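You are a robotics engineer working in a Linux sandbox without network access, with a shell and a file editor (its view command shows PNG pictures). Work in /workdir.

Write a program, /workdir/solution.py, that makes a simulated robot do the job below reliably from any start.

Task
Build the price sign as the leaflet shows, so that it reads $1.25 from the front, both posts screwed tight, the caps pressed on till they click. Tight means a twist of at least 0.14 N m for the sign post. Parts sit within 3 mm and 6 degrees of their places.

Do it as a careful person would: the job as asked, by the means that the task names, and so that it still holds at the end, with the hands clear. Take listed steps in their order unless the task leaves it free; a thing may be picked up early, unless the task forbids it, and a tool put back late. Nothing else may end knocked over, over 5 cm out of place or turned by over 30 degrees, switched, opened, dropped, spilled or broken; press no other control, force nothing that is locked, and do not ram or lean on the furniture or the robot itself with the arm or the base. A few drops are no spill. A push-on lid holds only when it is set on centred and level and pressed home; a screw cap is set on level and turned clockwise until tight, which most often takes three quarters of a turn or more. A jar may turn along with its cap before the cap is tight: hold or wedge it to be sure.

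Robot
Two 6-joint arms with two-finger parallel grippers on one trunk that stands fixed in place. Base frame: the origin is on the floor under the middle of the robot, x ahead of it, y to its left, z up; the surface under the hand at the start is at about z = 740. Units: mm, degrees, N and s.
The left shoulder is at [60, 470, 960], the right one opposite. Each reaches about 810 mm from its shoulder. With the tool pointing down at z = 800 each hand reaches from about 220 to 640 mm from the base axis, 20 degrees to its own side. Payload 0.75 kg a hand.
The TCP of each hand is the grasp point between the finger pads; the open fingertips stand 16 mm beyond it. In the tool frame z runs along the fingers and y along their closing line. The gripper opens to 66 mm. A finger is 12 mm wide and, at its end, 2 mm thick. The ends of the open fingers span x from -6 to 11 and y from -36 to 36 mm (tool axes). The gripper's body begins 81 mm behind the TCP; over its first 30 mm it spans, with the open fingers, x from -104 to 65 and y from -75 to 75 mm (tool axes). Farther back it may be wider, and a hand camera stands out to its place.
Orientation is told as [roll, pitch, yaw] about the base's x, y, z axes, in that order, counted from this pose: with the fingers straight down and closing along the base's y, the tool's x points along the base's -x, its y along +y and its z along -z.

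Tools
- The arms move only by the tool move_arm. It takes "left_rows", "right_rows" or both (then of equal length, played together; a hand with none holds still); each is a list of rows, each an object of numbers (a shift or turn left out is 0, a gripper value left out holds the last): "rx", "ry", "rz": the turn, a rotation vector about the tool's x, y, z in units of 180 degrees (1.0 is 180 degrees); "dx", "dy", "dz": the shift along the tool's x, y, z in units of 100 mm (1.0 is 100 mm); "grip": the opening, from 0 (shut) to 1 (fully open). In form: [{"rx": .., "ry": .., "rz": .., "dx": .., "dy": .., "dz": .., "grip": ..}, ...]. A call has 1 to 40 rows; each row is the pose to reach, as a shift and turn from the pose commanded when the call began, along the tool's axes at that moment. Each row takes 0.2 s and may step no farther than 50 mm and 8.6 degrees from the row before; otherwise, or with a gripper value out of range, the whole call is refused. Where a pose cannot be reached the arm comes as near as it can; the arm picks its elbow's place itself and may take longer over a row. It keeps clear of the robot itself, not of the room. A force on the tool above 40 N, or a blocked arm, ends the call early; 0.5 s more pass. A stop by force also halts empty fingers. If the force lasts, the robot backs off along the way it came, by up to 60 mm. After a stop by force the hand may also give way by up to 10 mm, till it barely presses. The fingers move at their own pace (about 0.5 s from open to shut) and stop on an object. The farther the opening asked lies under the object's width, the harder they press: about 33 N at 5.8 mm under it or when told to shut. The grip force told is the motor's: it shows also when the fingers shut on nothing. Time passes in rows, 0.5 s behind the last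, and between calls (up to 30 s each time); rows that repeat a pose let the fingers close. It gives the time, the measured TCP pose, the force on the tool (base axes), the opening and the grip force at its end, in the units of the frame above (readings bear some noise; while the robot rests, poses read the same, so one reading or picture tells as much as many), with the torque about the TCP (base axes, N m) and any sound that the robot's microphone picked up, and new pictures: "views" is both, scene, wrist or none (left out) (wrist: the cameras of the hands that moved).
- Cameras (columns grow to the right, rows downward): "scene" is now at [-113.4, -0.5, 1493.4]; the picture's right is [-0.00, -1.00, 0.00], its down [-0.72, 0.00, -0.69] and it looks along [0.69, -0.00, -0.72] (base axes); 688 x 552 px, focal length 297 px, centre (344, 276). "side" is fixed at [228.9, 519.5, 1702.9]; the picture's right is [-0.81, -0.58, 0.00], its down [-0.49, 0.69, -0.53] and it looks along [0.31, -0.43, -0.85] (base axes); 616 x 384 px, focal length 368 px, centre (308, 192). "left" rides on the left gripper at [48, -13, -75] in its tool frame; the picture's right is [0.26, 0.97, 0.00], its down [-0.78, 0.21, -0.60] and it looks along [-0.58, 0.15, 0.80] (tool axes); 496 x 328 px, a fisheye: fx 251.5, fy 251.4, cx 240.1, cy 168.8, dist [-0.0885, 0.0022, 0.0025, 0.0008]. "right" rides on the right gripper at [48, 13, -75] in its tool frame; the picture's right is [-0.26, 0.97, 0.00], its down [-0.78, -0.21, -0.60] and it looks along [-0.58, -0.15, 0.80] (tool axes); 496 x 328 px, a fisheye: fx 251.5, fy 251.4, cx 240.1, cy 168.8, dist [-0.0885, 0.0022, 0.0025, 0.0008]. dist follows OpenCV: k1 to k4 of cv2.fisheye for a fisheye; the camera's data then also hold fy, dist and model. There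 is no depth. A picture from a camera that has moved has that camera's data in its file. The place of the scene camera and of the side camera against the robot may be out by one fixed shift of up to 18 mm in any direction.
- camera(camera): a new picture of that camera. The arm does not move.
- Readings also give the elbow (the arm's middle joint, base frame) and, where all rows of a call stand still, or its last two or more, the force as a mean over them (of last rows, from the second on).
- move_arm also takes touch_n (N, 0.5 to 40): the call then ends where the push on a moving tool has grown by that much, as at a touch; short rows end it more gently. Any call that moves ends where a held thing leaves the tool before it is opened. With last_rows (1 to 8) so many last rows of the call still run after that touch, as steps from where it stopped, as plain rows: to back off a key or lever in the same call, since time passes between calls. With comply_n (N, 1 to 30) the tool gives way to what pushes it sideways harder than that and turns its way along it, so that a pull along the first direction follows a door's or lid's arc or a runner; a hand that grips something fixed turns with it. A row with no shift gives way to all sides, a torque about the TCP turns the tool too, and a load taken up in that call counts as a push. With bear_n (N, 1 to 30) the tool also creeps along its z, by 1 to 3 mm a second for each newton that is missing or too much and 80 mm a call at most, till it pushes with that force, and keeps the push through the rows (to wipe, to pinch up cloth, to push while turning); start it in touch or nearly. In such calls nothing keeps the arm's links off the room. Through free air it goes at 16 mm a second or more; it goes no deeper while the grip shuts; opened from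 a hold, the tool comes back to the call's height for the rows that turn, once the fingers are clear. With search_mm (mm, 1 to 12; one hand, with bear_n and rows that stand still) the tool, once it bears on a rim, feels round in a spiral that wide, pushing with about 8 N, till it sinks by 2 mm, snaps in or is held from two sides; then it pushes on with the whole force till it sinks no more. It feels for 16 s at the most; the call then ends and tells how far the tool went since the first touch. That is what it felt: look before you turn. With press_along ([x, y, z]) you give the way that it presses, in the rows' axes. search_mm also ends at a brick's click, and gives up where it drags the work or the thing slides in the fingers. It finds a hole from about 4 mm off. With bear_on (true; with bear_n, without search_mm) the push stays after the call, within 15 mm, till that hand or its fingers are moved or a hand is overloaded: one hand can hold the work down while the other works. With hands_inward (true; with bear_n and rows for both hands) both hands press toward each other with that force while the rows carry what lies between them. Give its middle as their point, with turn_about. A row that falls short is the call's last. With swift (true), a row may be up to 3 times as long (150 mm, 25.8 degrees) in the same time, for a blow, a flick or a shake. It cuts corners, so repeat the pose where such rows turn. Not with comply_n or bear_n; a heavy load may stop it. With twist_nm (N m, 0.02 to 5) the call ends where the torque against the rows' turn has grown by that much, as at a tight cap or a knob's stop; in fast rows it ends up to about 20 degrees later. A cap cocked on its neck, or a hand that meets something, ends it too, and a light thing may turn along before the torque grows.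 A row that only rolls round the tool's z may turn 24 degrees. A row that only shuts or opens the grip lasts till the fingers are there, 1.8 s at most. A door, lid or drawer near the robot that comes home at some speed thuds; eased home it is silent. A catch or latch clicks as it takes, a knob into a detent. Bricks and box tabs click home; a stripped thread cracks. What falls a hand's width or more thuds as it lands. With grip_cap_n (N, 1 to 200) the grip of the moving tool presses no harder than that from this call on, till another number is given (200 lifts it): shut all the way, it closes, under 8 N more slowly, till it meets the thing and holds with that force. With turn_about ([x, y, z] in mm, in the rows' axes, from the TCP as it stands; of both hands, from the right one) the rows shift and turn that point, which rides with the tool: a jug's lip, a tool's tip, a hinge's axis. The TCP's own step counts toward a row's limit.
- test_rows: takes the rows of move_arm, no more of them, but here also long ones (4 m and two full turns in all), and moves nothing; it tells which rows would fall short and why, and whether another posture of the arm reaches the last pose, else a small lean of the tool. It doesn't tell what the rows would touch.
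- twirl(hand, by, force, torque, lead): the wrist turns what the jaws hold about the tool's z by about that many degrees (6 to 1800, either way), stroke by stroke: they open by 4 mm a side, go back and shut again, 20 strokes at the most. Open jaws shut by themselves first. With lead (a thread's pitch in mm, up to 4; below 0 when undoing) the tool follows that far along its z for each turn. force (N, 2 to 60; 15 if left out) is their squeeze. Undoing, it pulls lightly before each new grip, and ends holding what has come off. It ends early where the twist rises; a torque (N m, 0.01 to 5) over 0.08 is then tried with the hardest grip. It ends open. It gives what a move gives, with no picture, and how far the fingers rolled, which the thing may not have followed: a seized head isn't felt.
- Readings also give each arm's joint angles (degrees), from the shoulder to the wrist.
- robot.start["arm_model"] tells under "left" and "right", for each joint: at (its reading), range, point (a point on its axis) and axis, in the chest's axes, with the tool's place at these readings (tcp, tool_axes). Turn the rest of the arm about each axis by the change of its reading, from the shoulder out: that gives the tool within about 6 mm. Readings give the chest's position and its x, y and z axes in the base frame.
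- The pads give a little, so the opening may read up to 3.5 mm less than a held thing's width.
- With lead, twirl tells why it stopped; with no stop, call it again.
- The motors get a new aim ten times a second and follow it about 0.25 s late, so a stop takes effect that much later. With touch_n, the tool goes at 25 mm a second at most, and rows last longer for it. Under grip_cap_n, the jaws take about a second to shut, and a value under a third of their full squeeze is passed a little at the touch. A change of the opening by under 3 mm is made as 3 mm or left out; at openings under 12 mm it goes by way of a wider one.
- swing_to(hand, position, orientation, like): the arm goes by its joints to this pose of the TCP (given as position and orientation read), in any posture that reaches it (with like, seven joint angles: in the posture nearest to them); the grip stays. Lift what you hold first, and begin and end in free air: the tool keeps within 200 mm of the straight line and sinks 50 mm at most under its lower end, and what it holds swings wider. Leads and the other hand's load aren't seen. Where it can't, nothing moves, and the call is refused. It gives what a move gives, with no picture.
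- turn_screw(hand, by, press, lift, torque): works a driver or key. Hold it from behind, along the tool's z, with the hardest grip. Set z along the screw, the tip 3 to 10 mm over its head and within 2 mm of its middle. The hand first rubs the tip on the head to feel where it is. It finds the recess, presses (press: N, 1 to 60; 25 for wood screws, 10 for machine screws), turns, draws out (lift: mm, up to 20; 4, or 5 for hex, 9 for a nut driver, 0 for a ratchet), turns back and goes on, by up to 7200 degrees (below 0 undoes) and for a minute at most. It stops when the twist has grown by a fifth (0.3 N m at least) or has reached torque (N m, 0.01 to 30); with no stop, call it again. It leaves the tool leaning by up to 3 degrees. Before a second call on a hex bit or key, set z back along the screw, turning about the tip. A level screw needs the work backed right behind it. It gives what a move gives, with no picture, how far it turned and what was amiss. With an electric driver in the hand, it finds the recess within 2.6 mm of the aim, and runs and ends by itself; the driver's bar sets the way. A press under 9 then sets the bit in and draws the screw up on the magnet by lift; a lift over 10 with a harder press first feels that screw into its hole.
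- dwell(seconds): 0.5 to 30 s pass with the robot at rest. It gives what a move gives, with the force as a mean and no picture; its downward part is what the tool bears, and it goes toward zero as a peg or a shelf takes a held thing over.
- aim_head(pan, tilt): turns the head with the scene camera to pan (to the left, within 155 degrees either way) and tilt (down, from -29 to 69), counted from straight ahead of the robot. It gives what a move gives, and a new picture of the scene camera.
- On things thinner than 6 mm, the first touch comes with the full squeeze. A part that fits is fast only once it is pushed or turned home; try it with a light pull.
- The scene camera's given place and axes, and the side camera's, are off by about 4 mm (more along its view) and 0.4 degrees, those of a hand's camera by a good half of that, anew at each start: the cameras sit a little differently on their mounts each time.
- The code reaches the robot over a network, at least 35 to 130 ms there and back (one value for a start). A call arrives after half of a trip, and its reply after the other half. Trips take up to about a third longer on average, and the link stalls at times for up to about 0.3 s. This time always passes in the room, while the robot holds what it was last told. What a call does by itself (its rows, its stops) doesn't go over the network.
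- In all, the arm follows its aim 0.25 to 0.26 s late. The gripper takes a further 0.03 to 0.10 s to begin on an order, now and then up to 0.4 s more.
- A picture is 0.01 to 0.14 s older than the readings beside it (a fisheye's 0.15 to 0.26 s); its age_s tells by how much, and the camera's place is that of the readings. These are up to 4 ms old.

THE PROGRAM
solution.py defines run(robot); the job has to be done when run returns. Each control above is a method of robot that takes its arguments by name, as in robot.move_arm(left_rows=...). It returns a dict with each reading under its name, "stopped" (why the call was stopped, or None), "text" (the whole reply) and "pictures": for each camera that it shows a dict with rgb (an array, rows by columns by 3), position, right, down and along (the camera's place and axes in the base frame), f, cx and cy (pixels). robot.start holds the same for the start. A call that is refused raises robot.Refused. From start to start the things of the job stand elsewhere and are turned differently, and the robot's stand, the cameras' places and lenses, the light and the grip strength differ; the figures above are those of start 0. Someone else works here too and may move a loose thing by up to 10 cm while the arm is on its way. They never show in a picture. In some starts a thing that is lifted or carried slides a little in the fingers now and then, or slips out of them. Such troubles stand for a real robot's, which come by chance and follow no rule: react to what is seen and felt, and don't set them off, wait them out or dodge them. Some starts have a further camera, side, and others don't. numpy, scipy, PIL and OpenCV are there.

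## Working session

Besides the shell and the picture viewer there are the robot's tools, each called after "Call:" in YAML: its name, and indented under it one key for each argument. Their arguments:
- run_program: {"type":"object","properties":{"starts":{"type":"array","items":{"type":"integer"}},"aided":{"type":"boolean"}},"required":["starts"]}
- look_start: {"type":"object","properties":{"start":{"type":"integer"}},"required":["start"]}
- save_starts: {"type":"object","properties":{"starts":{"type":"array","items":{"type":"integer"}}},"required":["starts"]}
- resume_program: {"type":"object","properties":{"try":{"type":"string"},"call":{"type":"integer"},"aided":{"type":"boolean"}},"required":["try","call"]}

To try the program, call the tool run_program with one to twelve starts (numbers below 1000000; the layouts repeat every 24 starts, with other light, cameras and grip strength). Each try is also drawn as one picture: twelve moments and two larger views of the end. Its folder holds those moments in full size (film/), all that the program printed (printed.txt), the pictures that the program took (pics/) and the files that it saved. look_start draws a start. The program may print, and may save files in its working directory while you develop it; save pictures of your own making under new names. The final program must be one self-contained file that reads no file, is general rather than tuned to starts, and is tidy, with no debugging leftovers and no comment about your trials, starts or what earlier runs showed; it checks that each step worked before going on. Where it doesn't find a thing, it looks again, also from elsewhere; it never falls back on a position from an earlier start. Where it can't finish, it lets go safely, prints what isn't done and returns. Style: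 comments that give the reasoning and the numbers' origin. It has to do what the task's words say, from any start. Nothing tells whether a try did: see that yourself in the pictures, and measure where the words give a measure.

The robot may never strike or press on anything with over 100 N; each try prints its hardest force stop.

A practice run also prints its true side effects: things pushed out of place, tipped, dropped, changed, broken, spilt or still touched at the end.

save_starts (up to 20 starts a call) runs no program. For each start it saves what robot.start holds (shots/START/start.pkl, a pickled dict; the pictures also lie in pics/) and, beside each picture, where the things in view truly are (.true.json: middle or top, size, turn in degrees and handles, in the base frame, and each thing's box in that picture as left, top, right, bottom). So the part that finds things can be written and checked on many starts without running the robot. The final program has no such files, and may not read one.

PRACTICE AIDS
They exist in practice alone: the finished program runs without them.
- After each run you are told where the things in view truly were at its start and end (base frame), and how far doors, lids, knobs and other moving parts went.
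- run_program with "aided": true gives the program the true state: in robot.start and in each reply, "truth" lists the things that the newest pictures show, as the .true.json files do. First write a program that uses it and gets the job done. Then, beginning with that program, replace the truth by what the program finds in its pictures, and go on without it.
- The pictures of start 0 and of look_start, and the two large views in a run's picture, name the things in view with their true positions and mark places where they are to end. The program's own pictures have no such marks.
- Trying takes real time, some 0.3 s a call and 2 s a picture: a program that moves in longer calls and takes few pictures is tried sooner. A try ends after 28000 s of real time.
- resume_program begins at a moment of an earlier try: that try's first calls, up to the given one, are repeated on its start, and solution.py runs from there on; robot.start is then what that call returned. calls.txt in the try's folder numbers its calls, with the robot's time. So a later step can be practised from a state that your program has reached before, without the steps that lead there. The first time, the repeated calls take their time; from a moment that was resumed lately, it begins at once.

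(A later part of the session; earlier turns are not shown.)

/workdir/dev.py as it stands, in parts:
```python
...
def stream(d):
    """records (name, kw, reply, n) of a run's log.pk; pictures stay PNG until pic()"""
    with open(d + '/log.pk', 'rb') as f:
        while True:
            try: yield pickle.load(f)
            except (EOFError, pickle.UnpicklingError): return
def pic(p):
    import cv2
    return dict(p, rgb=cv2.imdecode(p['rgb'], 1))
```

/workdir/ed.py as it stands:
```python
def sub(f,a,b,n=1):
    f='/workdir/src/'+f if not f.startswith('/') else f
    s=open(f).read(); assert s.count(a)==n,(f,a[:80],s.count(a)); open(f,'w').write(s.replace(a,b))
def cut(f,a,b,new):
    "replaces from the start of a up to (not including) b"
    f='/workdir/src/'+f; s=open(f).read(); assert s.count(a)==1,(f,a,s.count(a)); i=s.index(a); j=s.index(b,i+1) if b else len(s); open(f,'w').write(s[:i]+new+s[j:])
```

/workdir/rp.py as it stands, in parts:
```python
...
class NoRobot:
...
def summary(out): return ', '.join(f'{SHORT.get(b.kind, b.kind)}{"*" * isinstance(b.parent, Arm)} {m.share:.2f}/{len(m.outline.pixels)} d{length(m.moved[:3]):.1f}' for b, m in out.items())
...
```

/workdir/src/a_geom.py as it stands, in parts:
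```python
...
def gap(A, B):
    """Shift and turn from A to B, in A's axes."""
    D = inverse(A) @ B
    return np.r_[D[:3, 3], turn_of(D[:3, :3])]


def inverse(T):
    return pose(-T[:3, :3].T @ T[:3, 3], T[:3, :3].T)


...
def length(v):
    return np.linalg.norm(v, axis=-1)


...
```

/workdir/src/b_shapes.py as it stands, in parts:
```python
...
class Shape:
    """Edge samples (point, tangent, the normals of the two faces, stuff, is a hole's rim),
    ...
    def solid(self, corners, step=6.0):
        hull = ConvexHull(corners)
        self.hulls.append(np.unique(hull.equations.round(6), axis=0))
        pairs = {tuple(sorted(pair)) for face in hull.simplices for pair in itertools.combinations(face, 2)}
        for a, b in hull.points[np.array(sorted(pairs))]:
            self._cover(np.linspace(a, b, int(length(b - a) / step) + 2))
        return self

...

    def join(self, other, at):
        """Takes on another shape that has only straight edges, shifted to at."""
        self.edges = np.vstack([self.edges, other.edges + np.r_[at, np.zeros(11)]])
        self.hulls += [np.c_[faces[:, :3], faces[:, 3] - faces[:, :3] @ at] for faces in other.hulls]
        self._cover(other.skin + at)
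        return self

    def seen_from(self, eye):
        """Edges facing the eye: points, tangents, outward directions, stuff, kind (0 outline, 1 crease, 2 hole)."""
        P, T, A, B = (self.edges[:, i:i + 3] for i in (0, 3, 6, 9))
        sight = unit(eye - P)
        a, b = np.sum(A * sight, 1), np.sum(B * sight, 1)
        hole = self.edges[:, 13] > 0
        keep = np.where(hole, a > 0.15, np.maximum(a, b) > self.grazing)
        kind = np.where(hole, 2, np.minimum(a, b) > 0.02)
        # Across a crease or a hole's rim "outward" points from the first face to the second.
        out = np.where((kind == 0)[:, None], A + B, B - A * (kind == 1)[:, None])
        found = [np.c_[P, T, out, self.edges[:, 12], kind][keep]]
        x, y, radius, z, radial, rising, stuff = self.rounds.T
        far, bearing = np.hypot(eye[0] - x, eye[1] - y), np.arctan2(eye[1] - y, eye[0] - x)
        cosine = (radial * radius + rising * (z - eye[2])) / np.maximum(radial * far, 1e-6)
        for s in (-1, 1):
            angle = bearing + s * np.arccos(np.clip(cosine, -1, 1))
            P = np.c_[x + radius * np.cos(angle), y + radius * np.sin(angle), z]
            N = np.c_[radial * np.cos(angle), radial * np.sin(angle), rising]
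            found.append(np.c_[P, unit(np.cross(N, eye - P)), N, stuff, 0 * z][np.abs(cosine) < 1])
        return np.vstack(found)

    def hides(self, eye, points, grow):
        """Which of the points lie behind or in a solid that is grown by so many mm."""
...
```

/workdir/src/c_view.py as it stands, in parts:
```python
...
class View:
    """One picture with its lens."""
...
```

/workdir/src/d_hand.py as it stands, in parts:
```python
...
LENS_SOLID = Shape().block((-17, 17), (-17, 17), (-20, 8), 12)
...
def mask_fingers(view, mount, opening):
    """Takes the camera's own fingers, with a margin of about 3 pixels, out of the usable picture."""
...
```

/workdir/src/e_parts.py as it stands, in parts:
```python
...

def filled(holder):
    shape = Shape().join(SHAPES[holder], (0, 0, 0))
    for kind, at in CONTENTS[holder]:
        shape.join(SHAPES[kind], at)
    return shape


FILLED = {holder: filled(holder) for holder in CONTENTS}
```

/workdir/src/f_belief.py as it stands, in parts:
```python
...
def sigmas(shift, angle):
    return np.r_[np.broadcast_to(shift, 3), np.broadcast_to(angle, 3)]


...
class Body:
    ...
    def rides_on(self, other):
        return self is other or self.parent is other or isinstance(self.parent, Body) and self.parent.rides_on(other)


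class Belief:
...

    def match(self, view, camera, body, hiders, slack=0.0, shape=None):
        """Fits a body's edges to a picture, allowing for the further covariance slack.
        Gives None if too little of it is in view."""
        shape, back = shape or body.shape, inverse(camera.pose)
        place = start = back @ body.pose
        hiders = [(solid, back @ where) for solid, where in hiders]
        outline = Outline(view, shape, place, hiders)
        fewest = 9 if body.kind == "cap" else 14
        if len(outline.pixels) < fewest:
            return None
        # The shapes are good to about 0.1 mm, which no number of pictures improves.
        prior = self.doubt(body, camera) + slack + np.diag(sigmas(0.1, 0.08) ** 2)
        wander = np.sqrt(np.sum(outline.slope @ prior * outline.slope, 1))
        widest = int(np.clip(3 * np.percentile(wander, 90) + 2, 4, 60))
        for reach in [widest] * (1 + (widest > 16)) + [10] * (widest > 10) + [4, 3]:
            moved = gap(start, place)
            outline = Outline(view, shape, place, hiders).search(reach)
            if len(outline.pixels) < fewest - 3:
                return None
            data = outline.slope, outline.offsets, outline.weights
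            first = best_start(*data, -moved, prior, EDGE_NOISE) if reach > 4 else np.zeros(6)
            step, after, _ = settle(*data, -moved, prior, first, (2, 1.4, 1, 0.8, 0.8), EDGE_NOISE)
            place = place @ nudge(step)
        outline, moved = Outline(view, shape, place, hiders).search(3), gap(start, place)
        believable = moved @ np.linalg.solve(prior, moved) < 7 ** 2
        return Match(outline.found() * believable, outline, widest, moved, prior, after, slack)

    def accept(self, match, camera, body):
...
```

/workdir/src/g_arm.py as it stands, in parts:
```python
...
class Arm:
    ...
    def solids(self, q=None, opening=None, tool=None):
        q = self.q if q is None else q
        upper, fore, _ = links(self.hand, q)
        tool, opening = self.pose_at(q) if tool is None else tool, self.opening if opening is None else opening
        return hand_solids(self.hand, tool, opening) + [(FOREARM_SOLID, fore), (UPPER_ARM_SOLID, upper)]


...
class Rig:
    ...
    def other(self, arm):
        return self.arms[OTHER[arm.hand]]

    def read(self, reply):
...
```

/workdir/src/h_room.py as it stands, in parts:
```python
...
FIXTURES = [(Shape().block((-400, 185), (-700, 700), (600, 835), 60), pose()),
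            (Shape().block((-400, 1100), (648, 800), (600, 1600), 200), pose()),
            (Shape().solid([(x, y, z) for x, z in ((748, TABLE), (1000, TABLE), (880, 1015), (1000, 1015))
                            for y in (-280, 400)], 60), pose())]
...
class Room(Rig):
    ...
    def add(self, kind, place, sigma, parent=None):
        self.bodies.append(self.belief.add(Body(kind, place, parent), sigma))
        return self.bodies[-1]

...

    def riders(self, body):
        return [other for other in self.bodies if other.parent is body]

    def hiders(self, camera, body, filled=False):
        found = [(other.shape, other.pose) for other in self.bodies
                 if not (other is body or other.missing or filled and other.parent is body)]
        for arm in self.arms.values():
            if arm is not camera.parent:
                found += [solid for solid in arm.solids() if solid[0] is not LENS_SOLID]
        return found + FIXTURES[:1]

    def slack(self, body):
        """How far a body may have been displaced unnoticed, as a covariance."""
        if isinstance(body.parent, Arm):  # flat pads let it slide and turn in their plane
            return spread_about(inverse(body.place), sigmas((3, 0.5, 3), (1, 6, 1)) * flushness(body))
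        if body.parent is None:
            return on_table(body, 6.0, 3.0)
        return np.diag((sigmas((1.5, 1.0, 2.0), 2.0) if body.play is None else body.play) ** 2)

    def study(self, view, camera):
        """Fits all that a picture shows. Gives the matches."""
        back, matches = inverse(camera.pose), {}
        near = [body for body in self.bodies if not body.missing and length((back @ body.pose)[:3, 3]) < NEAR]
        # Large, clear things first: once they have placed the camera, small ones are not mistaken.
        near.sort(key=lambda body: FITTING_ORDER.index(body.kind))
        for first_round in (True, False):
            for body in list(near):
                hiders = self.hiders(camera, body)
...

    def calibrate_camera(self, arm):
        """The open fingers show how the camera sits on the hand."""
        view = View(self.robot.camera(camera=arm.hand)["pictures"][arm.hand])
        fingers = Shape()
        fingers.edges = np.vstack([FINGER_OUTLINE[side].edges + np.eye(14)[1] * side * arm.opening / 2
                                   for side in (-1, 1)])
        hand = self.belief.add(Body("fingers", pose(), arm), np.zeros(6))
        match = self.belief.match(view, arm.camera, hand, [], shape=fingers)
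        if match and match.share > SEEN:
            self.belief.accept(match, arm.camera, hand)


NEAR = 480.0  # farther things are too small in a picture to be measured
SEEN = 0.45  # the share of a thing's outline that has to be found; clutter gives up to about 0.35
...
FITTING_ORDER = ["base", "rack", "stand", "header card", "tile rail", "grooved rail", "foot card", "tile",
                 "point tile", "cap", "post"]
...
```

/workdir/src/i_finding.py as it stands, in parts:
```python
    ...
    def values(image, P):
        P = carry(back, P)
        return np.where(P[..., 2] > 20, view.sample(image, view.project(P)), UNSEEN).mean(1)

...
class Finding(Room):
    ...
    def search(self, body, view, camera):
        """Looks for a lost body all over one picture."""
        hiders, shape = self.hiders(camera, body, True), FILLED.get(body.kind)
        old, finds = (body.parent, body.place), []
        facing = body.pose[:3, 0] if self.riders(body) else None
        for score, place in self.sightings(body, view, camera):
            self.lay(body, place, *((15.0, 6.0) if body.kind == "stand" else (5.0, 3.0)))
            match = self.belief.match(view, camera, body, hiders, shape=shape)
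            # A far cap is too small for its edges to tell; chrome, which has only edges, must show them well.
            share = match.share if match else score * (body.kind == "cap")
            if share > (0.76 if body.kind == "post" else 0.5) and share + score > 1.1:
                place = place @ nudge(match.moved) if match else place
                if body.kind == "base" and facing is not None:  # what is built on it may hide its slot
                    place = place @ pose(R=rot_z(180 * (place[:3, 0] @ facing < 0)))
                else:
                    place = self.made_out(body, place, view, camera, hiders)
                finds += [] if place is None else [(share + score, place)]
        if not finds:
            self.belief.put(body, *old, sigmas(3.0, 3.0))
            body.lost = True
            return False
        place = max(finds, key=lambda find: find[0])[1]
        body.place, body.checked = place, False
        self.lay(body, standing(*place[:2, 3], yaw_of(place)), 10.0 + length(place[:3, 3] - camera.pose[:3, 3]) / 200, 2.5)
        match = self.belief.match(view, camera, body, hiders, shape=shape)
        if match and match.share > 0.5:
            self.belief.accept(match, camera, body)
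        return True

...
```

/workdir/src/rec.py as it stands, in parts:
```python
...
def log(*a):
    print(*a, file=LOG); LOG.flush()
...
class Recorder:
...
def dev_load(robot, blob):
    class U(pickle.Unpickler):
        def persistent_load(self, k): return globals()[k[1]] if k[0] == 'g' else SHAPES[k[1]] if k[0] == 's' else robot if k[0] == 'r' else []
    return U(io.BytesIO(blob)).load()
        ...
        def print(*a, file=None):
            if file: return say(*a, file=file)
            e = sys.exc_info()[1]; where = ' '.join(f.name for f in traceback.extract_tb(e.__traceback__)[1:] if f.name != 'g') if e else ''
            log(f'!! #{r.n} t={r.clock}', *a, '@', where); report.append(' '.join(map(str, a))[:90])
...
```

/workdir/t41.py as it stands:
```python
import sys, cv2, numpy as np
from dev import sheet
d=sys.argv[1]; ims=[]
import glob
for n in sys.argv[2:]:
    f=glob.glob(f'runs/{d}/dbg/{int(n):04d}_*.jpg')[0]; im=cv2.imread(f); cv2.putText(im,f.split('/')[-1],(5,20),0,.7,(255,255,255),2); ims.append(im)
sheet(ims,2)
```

```bash
cd /workdir && python t41.py 021_start82 723 727 737 740; grep -c "" /dev/null; grep -H "base [01]\.[0-9]*/[0-9]* d[4-9]\.\|base [01]\.[0-9]*/[0-9]* d[1-9][0-9]" runs/021_*/log.txt | awk -F'#' '{split($2,a," "); if (a[1]>400) print}' | cut -c10-200 | head -40
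```

```text
0
start72/log.txt:    look #726 l: base 0.90/62 d7.1, stand 0.73/28 d5.2, tile 0.83/18 d0.3, pt 0.82/17 d0.4, head 0.52/151 d1.5, Trail 0.15/157 d0.3, Grail 0.00/133 d4.0, tile 0.72/18 d0.1, ti
start73/log.txt:    look #405 l: stand 0.97/61 d9.3, Trail* 0.85/226 d2.5, foot 1.00/24 d1.1, cap 0.70/20 d2.3, base 1.00/51 d13.7, cap 0.91/22 d0.6
start75/log.txt:    look #755 l: base 0.95/58 d7.0, tile 0.83/20 d1.2, tile 0.81/17 d0.2, pt 0.74/19 d0.4, stand 1.00/56 d5.8, head 0.47/149 d1.3, Trail 0.08/159 d0.2, Grail 0.00/139 d4.4, ti
start76/log.txt:    look #674 l: Grail* 0.93/163 d0.6, base 0.78/49 d13.2
start76/log.txt:    look #678 l: stand 0.99/75 d1.0, head 0.90/20 d0.2, Grail* 0.89/163 d0.9, foot 0.99/45 d0.2, cap 1.00/22 d0.1, cap 1.00/21 d0.1, base 1.00/60 d13.7
start76/log.txt:    look #835 l: base 0.91/66 d7.7, tile 0.81/19 d0.3, stand 1.00/66 d7.3, head 0.00/155 d4.3, Trail 0.17/151 d0.3, Grail 0.00/154 d5.3, foot 1.00/25 d0.1, tile 0.25/19 d0.6, 
start76/log.txt:    look #844 l: base 0.89/18 d4.2, stand 0.99/115 d3.5, foot 0.96/84 d0.3
start76/log.txt:    look #858 l: base 0.99/77 d5.1, Trail 0.87/131 d0.3, foot* 1.00/30 d0.9, tile 0.86/39 d0.1, tile 1.00/48 d0.4, pt 0.93/56 d0.6, Grail 0.64/70 d0.5
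start78/log.txt:    look #728 l: base 0.91/110 d4.2, rack 0.76/124 d4.5, foot 0.96/120 d4.3, tile 0.77/44 d1.8, tile 0.91/25 d0.1, tile 0.79/49 d2.0, Trail 0.14/231 d1.3, Grail 0.72/115 d1.4,
start79/log.txt:    look #406 r: tile* 0.99/93 d0.3, base 0.33/127 d9.0, Trail 0.33/341 d5.7, post 0.45/75 d3.9, post 0.47/75 d1.1
start79/log.txt:    look #412 r: tile* 0.98/94 d0.6, base 1.00/88 d7.5, Trail 0.91/363 d2.0, post 0.95/93 d0.3, post 0.83/101 d1.4
start79/log.txt:    look #448 l: base 0.96/107 d4.3, Trail 0.87/293 d0.2, tile 0.98/86 d0.2, tile* 0.94/113 d0.8, post 0.81/56 d0.2, post 0.98/47 d0.1, head 0.37/23 d1.6
start80/log.txt:    look #531 r: Grail* 0.94/234 d1.3, base 0.82/49 d10.3
start80/log.txt:    look #556 r: tile* 0.97/98 d0.2, cap 0.95/20 d0.5, post 0.74/62 d4.9, base 0.83/35 d4.1, Trail 0.00/312 d4.2, post 0.91/82 d2.0
start80/log.txt:    look #562 r: base 0.98/69 d5.2, Trail 0.91/395 d1.5, tile* 0.97/96 d0.2, post 0.92/100 d0.2, post 0.91/82 d0.9, cap 0.27/15 d0.9, cap 0.44/15 d0.5
start80/log.txt:    look #949 l: base 0.97/63 d7.3, pt 0.81/16 d0.3, stand 1.00/76 d6.8, head 0.50/144 d1.3, Trail 0.13/159 d0.2, Grail 0.00/157 d4.3, foot 1.00/31 d0.1, tile 0.33/19 d0.5, ti
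start80/log.txt:    look #974 l: base 0.90/31 d4.2, stand 1.00/104 d2.7, foot 0.95/84 d0.3
start80/log.txt:    look #986 l: base 0.97/77 d4.1, Trail 0.88/136 d0.1, Grail 0.73/67 d0.4, foot* 0.98/32 d0.7, tile 0.94/35 d0.3, tile 1.00/20 d0.7, tile 0.98/48 d0.1, pt 0.99/68 d0.2
start81/log.txt:    look #898 l: base 0.95/65 d7.0, tile 0.85/18 d0.2, stand 1.00/55 d7.5, head 0.53/128 d1.2, Trail 0.14/154 d0.5, Grail 0.12/149 d0.7, foot 1.00/17 d0.0, tile 0.10/24 d0.8, 
start81/log.txt:    look #918 l: base 0.85/41 d4.8, stand 1.00/104 d0.8, Trail 0.92/13 d0.1, foot 0.92/83 d0.2
start81/log.txt:    look #931 l: base 0.99/76 d4.8, Trail 0.88/136 d0.5, foot* 0.99/32 d0.9, tile 0.89/37 d0.3, tile 1.00/28 d1.2, tile 1.00/47 d0.4, pt 0.91/62 d0.5, Grail 0.52/75 d0.6
start82/log.txt:    look #723 l: base 0.95/61 d6.5, tile 0.81/15 d0.2, tile 0.71/20 d0.5, pt 0.85/20 d0.1, head 0.83/109 d1.9, Trail 0.18/140 d0.5, Grail 0.13/147 d0.4, tile 0.28/19 d0.7, til
start83/log.txt:    look #427 r: base 0.78/109 d6.4, rack 0.91/124 d1.2, Trail 0.90/41 d0.2, Grail 0.95/215 d1.5, tile 0.91/29 d2.4, tile 0.97/44 d0.2, post 0.92/24 d0.3
start83/log.txt:    look #441 r: base 0.84/62 d4.4, Grail* 0.89/193 d1.1
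```

View /workdir/v/a.png

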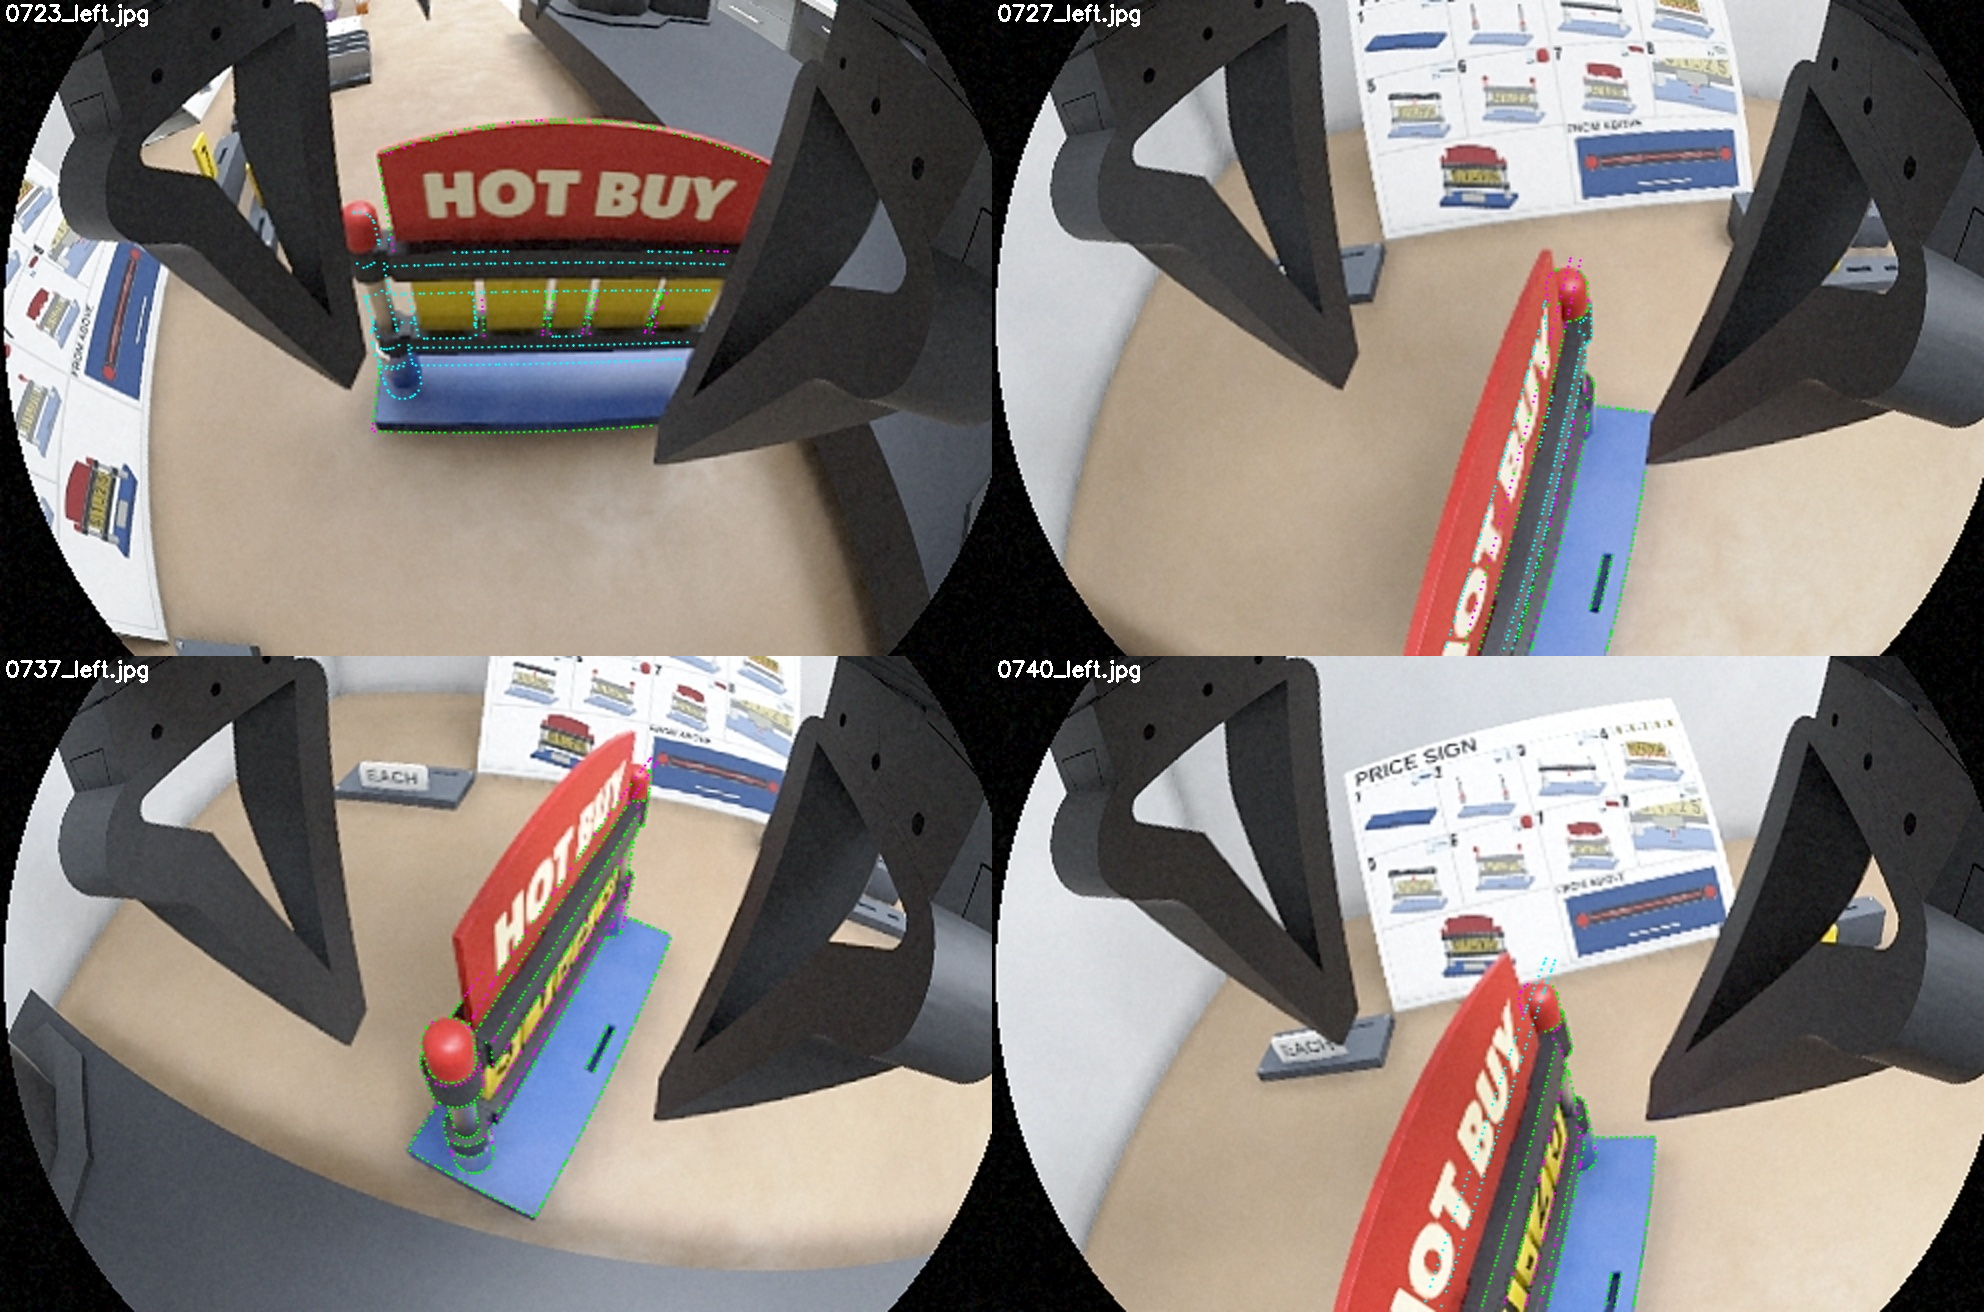

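```bash
cd /workdir && cat > /tmp/e7.py <<'EOF'
from ed import sub, cut
cut('b_shapes.py','    def join(self','    def seen_from','''    def join(self, other, at):
        """Takes on the edges of another shape, shifted to at, and what it hides."""
        x, y, z = at
        self.edges = np.vstack([self.edges, other.edges + np.r_[at, np.zeros(11)]])
        self.rounds = np.vstack([self.rounds, other.rounds + (x, y, 0, z, 0, 0, 0)])
        self.hulls += [np.c_[faces[:, :3], faces[:, 3] - faces[:, :3] @ at] for faces in other.hulls]
        self.drums += [np.add(drum, (x, y, 0, z, z)) for drum in other.drums]

''')
cut('e_parts.py','''

def filled(holder):''',None,'''

''')
sub('f_belief.py','''    def match(self, view, camera, body, hiders, slack=0.0, shape=None):
        """Fits a body's edges to a picture, allowing for the further covariance slack.
        Gives None if too little of it is in view."""
''','''    def match(self, view, camera, body, hiders, slack=0.0, shape=None, trueness=0.1):
        """Fits a body's edges to a picture, allowing for the further covariance slack. The shape is true to
        so many mm, which no number of pictures improves. Gives None if too little of it is in view."""
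''')
sub('f_belief.py','''        # The shapes are good to about 0.1 mm, which no number of pictures improves.
''','')
sub('f_belief.py','''np.diag(sigmas(0.1, 0.08) ** 2)''','''np.diag(sigmas(trueness, 0.8 * trueness) ** 2)''')
cut('h_room.py','    def riders(self','    def slack(self','''    def riders(self, body):
        return [other for other in self.bodies if other is not body and other.rides_on(body)]

    def whole(self, body):
        """The shape of a body with all that stands in it. These parts are square to it, or turned about."""
        shape = Shape()
        for part in [body] + self.riders(body):
            shape.join(part.shape, gap(body.pose, part.pose)[:3])
        return shape

    def hiders(self, camera, body, whole=False):
        found = [(other.shape, other.pose) for other in self.bodies
                 if not (other is body or other.missing or whole and other.rides_on(body))]
        for arm in self.arms.values():
            if arm is not camera.parent:
                found += [solid for solid in arm.solids() if solid[0] is not LENS_SOLID]
        return found + FIXTURES[:1]

''')
cut('h_room.py','    def study(self','    def calibrate_camera','''    def widened(self, match, view, camera, body, hiders, **options):
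        """In place of a poor match, a clearly better one that has the body displaced."""
        if match.share < 0.68:
            wider = self.belief.match(view, camera, body, hiders, self.slack(body), **options)
            if wider and wider.share > max(0.7, match.share + 0.15) and len(wider.outline.pixels) > 30:
                return wider
        return match

    def study(self, view, camera):
        """Fits all that a picture shows. Gives the matches."""
        back, matches = inverse(camera.pose), {}
        near = [body for body in self.bodies if not body.missing and length((back @ body.pose)[:3, 3]) < NEAR]
        # Large, clear things first: once they have placed the camera, small ones are not mistaken.
        near.sort(key=lambda body: FITTING_ORDER.index(body.kind))
        # One straight edge is easily taken for the next, so things with parts in them are first placed as a whole.
        holders = [body for body in near if body.parent is None and self.riders(body)]
        for body in holders:
            hiders, options = self.hiders(camera, body, True), dict(shape=self.whole(body), trueness=0.7)
            match = self.belief.match(view, camera, body, hiders, **options)
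            if match and len(match.outline.pixels) > 70:
                matches[body] = match = self.widened(match, view, camera, body, hiders, **options)
                if match.share > 0.6:
                    self.belief.accept(match, camera, body)
        for first_round in (True, False):
            for body in list(near):
                hiders = self.hiders(camera, body)
                match = self.belief.match(view, camera, body, hiders)
                if match is None:
                    if not first_round or matches:
                        near.remove(body)
                    continue
                if first_round and (match.share < 0.7 or match.reach > 10 and len(match.outline.pixels) < 70):
                    continue
                if body not in holders:
                    match = self.widened(match, view, camera, body, hiders)
                if match.share >= (SEEN if match.reach <= 10 else 0.6):
                    self.belief.accept(match, camera, body)
                matches.setdefault(body, match)
                near.remove(body)
        return matches

''')
sub('i_finding.py','''hiders, shape = self.hiders(camera, body, True), FILLED.get(body.kind)''','''hiders, shape = self.hiders(camera, body, True), self.whole(body)''')
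EOF
python /tmp/e7.py; tail -c 300 src/e_parts.py | cat -A | tail -5; cat > t82.py <<'EOF'
# t82.py run starts : every look again with the current study; compares with what the run made of it
exec(open('rp.py').read().split("if __name__")[0]); import time
run=int(sys.argv[1])
for start in sys.argv[2:]:
    pics={}; new={}; T=[]; d=f'runs/{run:03d}_start{start}'
    old={int(l.split('#')[1].split()[0]):l.strip() for l in open(d+'/log.txt') if l.startswith('    look #')}
    for name,kw,r,n in stream('/workdir/'+d):
        if name=='camera': pics={k:v for k,v in pics.items() if k>n-4}; pics[n]=r['pictures'][kw['camera']]
        if name=='note' and kw=='before' and r[1]!='scene' and r[0] in pics:
            R=dev_load(NoRobot(),zlib.decompress(r[2])); a=R.arms[r[1]]; view=View(pic(pics[r[0]])); mask_fingers(view,a.camera.place,a.opening)
            t=time.process_time(); out=R.study(view,a.camera); T.append(time.process_time()-t); new={r[0]:(R,a,out)}
        if name=='note' and kw=='look' and r[0] in new:
            R,a,out=new[r[0]]; cam=r[2]['arms'][a.hand][3]
            diff=[(length(gap(inverse(cam)@P,inverse(a.camera.pose)@b.pose)[:3]),b.kind) for b,(k,P,_,_) in zip(R.bodies,r[2]['bodies']) if b in out and b.parent is None]
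            if diff and max(diff)[0]>2.0: print(start,'%.1f %s'%max(diff),'\n   old',old[r[0]][5:170],'\n   new',' '*7,summary(out)[:160],flush=True)
    print(start,len(T),'looks, cpu %.2f'%np.mean(T),flush=True)
EOF
cat rp.py | head -30; export OMP_NUM_THREADS=1; (timeout 550 python t82.py 21 82 76 > /tmp/o1.txt 2>&1 & timeout 550 python t82.py 21 80 79 > /tmp/o2.txt 2>&1; wait); cat /tmp/o1.txt /tmp/o2.txt | cut -c1-190
```

```text
    "rack": Shape().box((-110, -17.7, 0), (110, 17.7, 17.2), SLATE).box((-110, 47.3, 0), (110, 82.7, 49), SLATE),$
    "stand": Shape().box((-85.4, -37, 0), (85.4, 37, 14.7), SLATE),$
}$
$
$
# offline replay: looks(dir, pred) yields (n, job, view, camera) ; python rp.py RUN START n...
from dev import *
import os
exec(source()); _cwd=os.getcwd(); os.chdir('/tmp'); exec(open('/workdir/src/rec.py').read()); os.chdir(_cwd)
class NoRobot:
    class Refused(Exception): pass
def looks(d, pred):
    pics={}
    for name,kw,r,n in stream(d):
        if name=='camera':
            pics[n]=r; pics.pop(n-6,None)
        if name=='note' and kw=='before' and pred(r[0]):
            job=dev_load(NoRobot(), zlib.decompress(r[2])); h=r[1]
            view=View(pic(pics[r[0]]['pictures'][h]))
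            if h!='scene': mask_fingers(view, job.arms[h].camera.place, job.arms[h].opening)
            view.truth=pics[r[0]].get('truth')
            yield r[0], job, view, job.arms[h].camera if h!='scene' else job.head
def summary(out): return ', '.join(f'{SHORT.get(b.kind, b.kind)}{"*" * isinstance(b.parent, Arm)} {m.share:.2f}/{len(m.outline.pixels)} d{length(m.moved[:3]):.1f}' for b, m in out.items())
def crop(view, out, body, cam, half=45, scale=4):
    im=dev_draw(view,[(m.outline,m.share>=SEEN) for m in out.values()],scale)
    u,v=view.project(carry(inverse(cam.pose)@body.pose,(body.shape.low+body.shape.high)/2))
    u,v=(view.width-u)*scale,(view.height-v)*scale
    return cv2.getRectSubPix(np.ascontiguousarray(im),(2*half*scale,2*half*scale),(float(u),float(v)))
if __name__=='__main__':
    d=f'runs/{int(sys.argv[1]):03d}_start{sys.argv[2]}'; ns=[int(a) for a in sys.argv[3:]]; ims=[]
    for n,job,view,cam in looks(d,lambda n:n in ns):
        out=job.study(view,cam); print(n,summary(out)); ims.append(dev_draw(view,[(m.outline,m.share>=SEEN) for m in out.values()]))
    sheet(ims,min(2,len(ims)))
82 2.6 tile rail 
   old #121 l: Trail 0.72/132 d0.8, base 0.95/162 d4.0, post 0.86/190 d0.4 
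   new         base 0.90/351 d3.5, post 0.86/190 d0.8, Trail 0.72/135 d3.4
82 6.9 base 
   old #283 r: rack 0.85/51 d0.6, Grail 0.89/134 d0.6, base 1.00/48 d6.0, Trail 0.65/288 d1.4, tile 0.53/15 d0.0 
   new         rack 0.85/51 d0.6, Grail 0.89/134 d0.6, base 0.66/46 d1.2, Trail 0.64/287 d1.0, tile 0.57/15 d0.1
82 3.5 rack 
   old #287 l: base 0.81/129 d6.6, post 1.00/50 d1.5, rack 0.75/142 d11.4, Trail 0.91/271 d6.3, Grail 0.82/187 d8.9, tile 0.99/39 d1.4, tile 0.95/35 d2.1, tile 0.69/45 d0.5 
   new         base 0.87/179 d6.5, rack 0.79/383 d9.0, Grail 0.83/187 d0.8, tile 0.97/35 d0.4, tile 0.86/26 d0.2, tile 0.90/32 d0.1, pt 0.74/33 d0.1, post 0.95/50 d1.7, Trail 
82 7.6 stand 
   old #723 l: base 0.95/61 d6.5, tile 0.81/15 d0.2, tile 0.71/20 d0.5, pt 0.85/20 d0.1, head 0.83/109 d1.9, Trail 0.18/140 d0.5, Grail 0.13/147 d0.4, tile 0.28/19 d0.7, ti 
   new         base 0.88/651 d1.9, stand 1.00/20 d0.6, head 0.90/127 d0.8, Trail 0.90/144 d0.1, Grail 0.91/147 d0.7, tile 0.98/18 d0.1, tile 0.79/17 d0.4, tile 1.00/16 d0.0, t
82 233 looks, cpu 0.51
76 2.3 tile rail 
   old #219 l: stand 0.95/26 d1.0, head 0.93/17 d1.1, Trail 0.92/258 d0.7, base 0.95/125 d4.4, post 0.78/176 d1.9 
   new         base 0.87/326 d3.8, stand 0.85/28 d4.5, head 1.00/16 d0.5, Trail 0.92/254 d1.5, post 0.78/177 d1.9
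76 13.3 base 
   old #674 l: Grail* 0.93/163 d0.6, base 0.78/49 d13.2 
   new         Grail* 0.93/163 d0.6, base 0.61/31 d0.1
76 13.6 base 
   old #678 l: stand 0.99/75 d1.0, head 0.90/20 d0.2, Grail* 0.89/163 d0.9, foot 0.99/45 d0.2, cap 1.00/22 d0.1, cap 1.00/21 d0.1, base 1.00/60 d13.7 
   new         stand 0.98/143 d0.9, head 0.90/20 d0.2, Grail* 0.89/163 d0.9, foot 0.99/45 d0.1, cap 1.00/22 d0.1, cap 1.00/21 d0.1, base 0.14/61 d3.5
76 7.3 base 
   old #835 l: base 0.91/66 d7.7, tile 0.81/19 d0.3, stand 1.00/66 d7.3, head 0.00/155 d4.3, Trail 0.17/151 d0.3, Grail 0.00/154 d5.3, foot 1.00/25 d0.1, tile 0.25/19 d0.6, 
   new         base 0.87/670 d0.9, stand 1.00/90 d0.6, head 0.93/104 d0.7, Trail 0.85/168 d0.3, Grail 0.87/154 d0.6, foot 1.00/25 d0.0, tile 0.87/24 d0.0, tile 0.86/21 d0.2, t
76 7.0 base 
   old #837 l: base 0.90/60 d0.2, stand 1.00/67 d0.3, foot 1.00/24 d0.1, tile 0.78/19 d0.2, pt 0.71/21 d0.2, head 0.00/159 d4.4, Trail 0.15/161 d0.5, Grail 0.00/151 d5.3, t 
   new         base 0.89/683 d7.7, stand 1.00/92 d0.5, head 0.95/123 d1.9, Trail 0.85/172 d0.3, Grail 0.73/155 d1.0, foot 1.00/25 d0.1, tile 0.95/22 d0.2, tile 0.92/22 d0.5, t
76 242 looks, cpu 0.56
80 4.0 base 
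   old #253 r: Grail 1.00/38 d0.2, cap 1.00/18 d0.2, post 0.91/90 d0.5, post 0.89/74 d0.1, base 0.75/193 d4.0, foot 0.70/28 d0.1 
   new         base 0.76/293 d0.8, Grail 1.00/39 d0.2, cap 1.00/18 d0.2, post 0.89/87 d0.5, post 0.89/74 d0.1, foot 0.70/28 d0.1
80 10.5 base 
   old #531 r: Grail* 0.94/234 d1.3, base 0.82/49 d10.3 
   new         Grail* 0.94/234 d1.3, base 0.59/37 d0.8
80 6.0 cap 
   old #556 r: tile* 0.97/98 d0.2, cap 0.95/20 d0.5, post 0.74/62 d4.9, base 0.83/35 d4.1, Trail 0.00/312 d4.2, post 0.91/82 d2.0 
   new         base 0.95/485 d9.2, Trail 0.96/301 d1.8, tile* 0.97/98 d0.2, post 0.94/83 d0.9, post 0.95/65 d1.3, cap 0.36/15 d2.1
80 7.3 base 
   old #949 l: base 0.97/63 d7.3, pt 0.81/16 d0.3, stand 1.00/76 d6.8, head 0.50/144 d1.3, Trail 0.13/159 d0.2, Grail 0.00/157 d4.3, foot 1.00/31 d0.1, tile 0.33/19 d0.5, t 
   new         base 0.88/671 d1.0, stand 1.00/108 d0.8, head 0.88/117 d0.7, Trail 0.86/159 d0.1, Grail 0.90/160 d0.3, foot 1.00/32 d0.0, tile 0.97/21 d0.0, tile 0.98/19 d0.1, 
80 264 looks, cpu 0.51
79 10.2 stand 
   old #15 l: stand 0.92/37 d7.8, head 0.67/34 d0.6, foot 0.59/15 d0.2, cap 0.24/17 d1.1, cap 0.38/21 d3.7, post 0.89/43 d8.0 
   new         stand 0.80/83 d2.9, head 0.79/41 d0.7, cap 0.75/20 d0.2, cap 1.00/22 d1.1, post 0.92/43 d0.6
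79 4.9 stand 
   old #18 l: stand 0.96/70 d3.0, head 1.00/97 d4.0, foot 0.99/53 d0.5, cap 0.65/20 d1.1, cap 0.70/20 d0.6, post 0.82/74 d8.7 
   new         stand 0.98/239 d11.0, head 1.00/97 d0.2, foot 0.99/51 d0.5, cap 0.70/20 d0.6, cap 0.53/19 d0.9, post 0.79/77 d9.2
79 9.5 base 
   old #383 r: rack 0.79/27 d1.9, Grail* 0.91/193 d2.4, base 0.84/55 d9.3 
   new         rack 0.79/27 d1.9, Grail* 0.91/193 d2.4, base 0.64/48 d0.4
79 7.4 base 
   old #406 r: tile* 0.99/93 d0.3, base 0.33/127 d9.0, Trail 0.33/341 d5.7, post 0.45/75 d3.9, post 0.47/75 d1.1 
   new         base 0.93/601 d8.8, Trail 0.93/383 d1.2, tile* 0.98/93 d0.3, post 0.90/80 d0.8, post 0.91/82 d0.8
79 13.7 grooved rail 
   old #407 l: Trail 0.74/391 d7.5, Grail 0.70/89 d4.1, tile* 0.97/105 d4.0, base 0.81/36 d1.4, post 0.35/98 d1.2 
   new         base 0.75/517 d7.8, Trail 0.74/395 d1.6, post 0.71/102 d0.7, Grail 0.88/134 d13.2, tile* 0.96/107 d8.1
79 224 looks, cpu 0.55
```

```bash
cd /workdir && sed -n "/^== the tile '5'/,/^== the grooved rail/p" runs/021_start81/log.txt | grep -v "look #" | cut -c1-150 | head -90
```

```text
== the tile '5' #574 t=908.9 cpu=168
 >take #574 t=908.9 ('right', 'tile', array([ 0.,  0., 66.]), 90, 32, 'est [ 585.5 -168.7  779.8] true@574 [588.0, -162.0, 780.0] yaw -90.0 tilt 0')
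 <clasp #583 t=922.6 ('tile', 35.0, 32.0)
 <take #586 t=925.5 (35.0, '[-1.29 -0.16 -0.40 -0.32 -0.70 0.62]')
 <watch #587 t=930.3 (array([-82.67, 100.75, 128.24]), array([ 0.29, -0.49, -0.82]))
 >enter #593 t=937.7 right tile 14.0 7
     check_hold #596 [-0.93 -0.41 22.42 0.50 3.97 -0.08] sd [0.19 0.18 0.18] F [0.6, 0.6, 3.2] w 35.0
     slide #597 [-1.15 -0.85 18.23 0.09 3.98 -0.09] sd  F [-7.3, -9.8, 0.2] w 35.0
     slide #598 [-1.49 0.07 11.90 0.38 3.81 0.30] sd  F [-6.3, -8.8, 5.1] w 34.8
     check_hold #601 [-1.48 0.09 11.54 0.10 3.74 0.21] sd [0.19 0.31 0.18] F [-8.4, -10.9, 5.1] w 34.8
     nudge #602 [-1.58 0.44 11.44 0.20 3.82 0.07] sd  F [-5.1, -3.2, 8.6] w 34.8
     check_hold #605 [-1.57 0.53 11.43 0.28 3.80 -0.03] sd [0.18 0.31 0.19] F [-5.1, -3.6, 9.6] w 34.8
     nudge #606 [-1.95 1.27 11.16 0.27 3.77 0.68] sd  F [-1.5, 2.3, 11.3] w 34.8
     check_hold #609 [-1.49 1.00 11.08 -0.01 3.59 0.75] sd [0.19 0.30 0.18] F [-2.3, 1.8, 10.1] w 34.8
     nudge #610 [-1.72 1.36 10.99 0.31 3.71 -0.31] sd  F [0.0, 3.3, 9.3] w 34.8
     check_hold #613 [-1.23 1.25 10.93 0.39 3.49 -0.36] sd [0.19 0.31 0.18] F [-7.7, -10.0, 4.6] w 34.8
     slide #614 [1.12 -0.36 19.56 0.01 4.01 -0.10] sd  F [3.9, 6.6, -5.2] w 34.8
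     check_hold #617 [1.44 0.17 20.91 0.65 3.99 -0.12] sd [0.19 0.18 0.18] F [5.4, 6.8, -4.0] w 34.8
     slide #618 [-0.36 0.20 18.29 0.02 4.03 -0.23] sd  F [-8.2, -12.4, -1.0] w 34.8
     slide #619 [-2.05 1.50 11.77 0.59 3.87 0.65] sd  F [1.5, 2.7, 8.5] w 34.8
     check_hold #622 [-1.65 0.88 11.34 -0.03 3.76 0.69] sd [0.19 0.30 0.18] F [1.1, 2.7, 8.4] w 34.8
     nudge #623 [-1.20 1.39 10.61 0.48 3.49 -0.39] sd  F [0.5, 4.8, 10.3] w 34.8
     check_hold #626 [-1.00 1.16 10.72 0.45 3.42 -0.31] sd [0.19 0.31 0.18] F [0.4, 3.7, 9.4] w 34.8
     nudge #627 [-1.72 0.90 11.14 0.08 3.85 0.74] sd  F [-10.1, -9.8, 7.1] w 34.8
     check_hold #630 [-1.25 0.62 10.93 0.02 3.68 0.90] sd [0.19 0.30 0.17] F [-9.9, -9.9, 7.0] w 34.8
     nudge #631 [-1.38 0.61 10.98 0.25 3.58 -0.26] sd  F [4.8, 10.9, -0.3] w 34.8
     check_hold #634 [-1.27 0.96 11.18 0.59 3.59 -0.51] sd [0.19 0.31 0.18] F [3.9, 9.7, -0.7] w 34.8
     slide #635 [0.53 -0.18 20.25 -0.00 4.00 -0.08] sd  F [0.7, 1.4, -4.7] w 34.8
     check_hold #638 [0.94 0.64 22.18 0.51 3.87 -0.24] sd [0.18 0.17 0.18] F [1.7, 3.6, -4.5] w 34.8
     slide #639 [-0.16 0.83 18.33 0.21 3.98 0.21] sd  F [-4.7, -6.1, 1.7] w 34.8
     slide #640 [-1.84 2.56 11.65 0.67 3.62 0.58] sd  F [-3.0, -4.0, 6.1] w 34.8
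     check_hold #643 [-1.56 0.59 11.64 -0.92 3.45 0.56] sd [0.18 0.30 0.18] F [-4.3, -6.3, 4.0] w 34.8
     nudge #644 [-1.50 1.54 10.97 0.58 3.50 -0.00] sd  F [2.1, 6.0, 10.2] w 34.8
     check_hold #647 [-1.33 1.14 11.20 0.15 3.42 -0.03] sd [0.19 0.31 0.17] F [1.9, 5.1, 10.0] w 34.8
     nudge #648 [-1.64 0.94 11.30 0.26 3.63 0.90] sd  F [-2.4, 1.7, 10.4] w 34.8
     check_hold #651 [-1.46 0.54 11.37 -0.04 3.61 0.91] sd [0.19 0.30 0.17] F [-2.0, 0.1, 9.8] w 34.8
     nudge #652 [-1.42 1.56 11.12 0.57 3.54 -0.46] sd  F [-1.9, 0.8, 11.2] w 34.8
     check_hold #655 [-1.13 1.31 11.07 0.43 3.36 -0.34] sd [0.19 0.32 0.18] F [-3.2, -0.6, 8.5] w 34.8
     slide #656 [1.14 -0.96 19.35 -0.04 3.82 -0.05] sd  F [0.8, 2.1, -5.6] w 35.0
     check_hold #659 [1.01 -0.58 21.15 0.31 4.01 0.19] sd [0.18 0.17 0.17] F [0.0, 2.1, -4.5] w 35.0
     slide #660 [-0.98 0.18 17.82 0.20 3.83 0.10] sd  F [-7.0, -11.5, 0.5] w 35.0
     slide #661 [-1.43 0.06 11.78 0.08 3.74 0.35] sd  F [-7.1, -9.2, 7.9] w 34.8
     check_hold #664 [-1.54 0.05 11.72 -0.17 3.68 0.42] sd [0.19 0.32 0.17] F [-6.7, -9.8, 7.5] w 34.8
     nudge #665 [-1.39 1.01 11.18 0.41 3.50 0.40] sd  F [1.9, 6.5, 4.6] w 34.8
     check_hold #668 [-1.29 1.06 11.25 0.60 3.49 0.34] sd [0.18 0.32 0.17] F [0.7, 6.2, 3.8] w 34.8
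     nudge #669 [-1.38 0.99 11.27 0.31 3.67 0.36] sd  F [-1.4, 0.8, 12.1] w 34.8
     check_hold #672 [-1.40 0.97 11.22 0.16 3.64 0.40] sd [0.18 0.31 0.17] F [-2.2, 0.7, 11.6] w 34.8
     nudge #673 [-1.36 0.84 11.24 0.26 3.56 0.54] sd  F [1.7, 4.9, 5.9] w 34.8
     check_hold #676 [-1.35 0.77 11.22 0.19 3.60 0.52] sd [0.18 0.31 0.17] F [0.7, 4.6, 6.5] w 34.8
     slide #677 [-3.17 -0.41 16.41 -0.39 4.03 0.32] sd  F [1.0, 2.7, -5.1] w 35.0
     check_hold #680 [-2.86 -0.16 17.47 0.07 3.98 0.29] sd [0.17 0.18 0.17] F [2.0, 2.7, -5.6] w 35.0
     slide #681 [1.10 0.49 22.43 0.04 4.07 0.07] sd  F [-4.6, -6.6, -2.1] w 35.0
     check_hold #684 [1.11 0.52 23.20 0.01 4.10 0.16] sd [0.16 0.17 0.16] F [-5.2, -6.9, -2.0] w 35.0
     slide #685 [-1.50 -0.56 16.88 -0.02 4.02 0.09] sd  F [1.0, 0.7, 2.8] w 35.0
     slide #686 [-1.88 0.98 11.64 0.45 3.83 0.37] sd  F [-3.6, -4.7, 6.5] w 34.8
     check_hold #689 [-1.79 0.93 11.63 0.28 3.81 0.49] sd [0.18 0.30 0.17] F [-4.1, -5.5, 7.2] w 34.8
     nudge #690 [-1.34 1.19 11.25 0.17 3.58 -0.02] sd  F [-11.8, -13.6, 5.7] w 34.8
     check_hold #693 [-1.41 1.14 11.23 0.02 3.57 -0.08] sd [0.18 0.30 0.17] F [-9.0, -9.3, 8.2] w 34.8
     nudge #694 [-1.28 0.92 11.16 0.11 3.50 0.75] sd  F [-2.0, 1.2, 11.3] w 34.8
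     check_hold #697 [-1.35 0.69 11.08 -0.20 3.51 0.87] sd [0.18 0.30 0.17] F [-0.8, 1.1, 11.7] w 34.8
     nudge #698 [-1.19 2.29 11.08 0.63 3.47 -0.48] sd  F [-5.8, -4.2, 8.1] w 34.8
     check_hold #701 [-1.06 1.23 11.07 -0.12 3.29 -0.36] sd [0.18 0.31 0.17] F [-5.7, -4.5, 8.1] w 34.8
     slide #702 [-0.58 -0.10 18.81 -0.15 3.97 -0.19] sd  F [3.4, 5.1, -5.4] w 34.8
     check_hold #705 [-0.55 -0.34 19.67 0.15 3.92 -0.31] sd [0.18 0.17 0.16] F [1.4, 2.6, -5.5] w 34.8
     slide #706 [-0.73 -1.14 16.96 0.27 3.99 -0.08] sd  F [1.7, 2.2, 2.5] w 34.8
     slide #707 [-2.02 1.39 11.90 0.66 3.89 0.25] sd  F [-9.5, -14.1, 5.9] w 34.8
     check_hold #710 [-1.87 1.02 11.85 0.42 3.88 0.37] sd [0.18 0.31 0.17] F [-9.3, -14.1, 5.7] w 34.8
     nudge #711 [-1.34 1.38 11.47 0.62 3.55 0.43] sd  F [-1.4, 2.5, 11.8] w 34.8
     check_hold #714 [-1.37 0.87 11.38 0.14 3.50 0.53] sd [0.18 0.30 0.16] F [-1.8, 2.3, 11.0] w 34.8
     nudge #715 [-0.93 1.49 10.95 0.66 3.33 -0.03] sd  F [-0.7, 2.3, 10.6] w 34.8
     check_hold #718 [-0.90 1.04 10.92 0.31 3.32 0.10] sd [0.18 0.31 0.17] F [-2.0, 1.4, 9.2] w 34.8
     nudge #719 [-0.90 0.95 10.14 0.40 3.17 0.76] sd  F [-9.0, -9.3, 7.0] w 34.8
     check_hold #722 [-0.74 0.48 10.13 -0.01 3.09 0.72] sd [0.18 0.31 0.17] F [-8.6, -8.9, 6.9] w 34.8
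 >relax #722 t=1067.6 ('right', array([ 55.92,  44.2 ,  62.76,  10.83,  37.59, -12.58]), 'F', [-8.6, -8.9, 6.9], 'T', [0.05, -0.82, -0.47], 'w', 34.8)
 <is_home #728 t=1073.6 ('tile', np.True_, '[-0.08 0.52 0.44 -0.14 0.05 -0.40]', 'est [407.8  84.3 839.3] true@728 [409.0, 90.0, 838.0] yaw -29.0 tilt
== the grooved rail #728 t=1073.6 cpu=202
```

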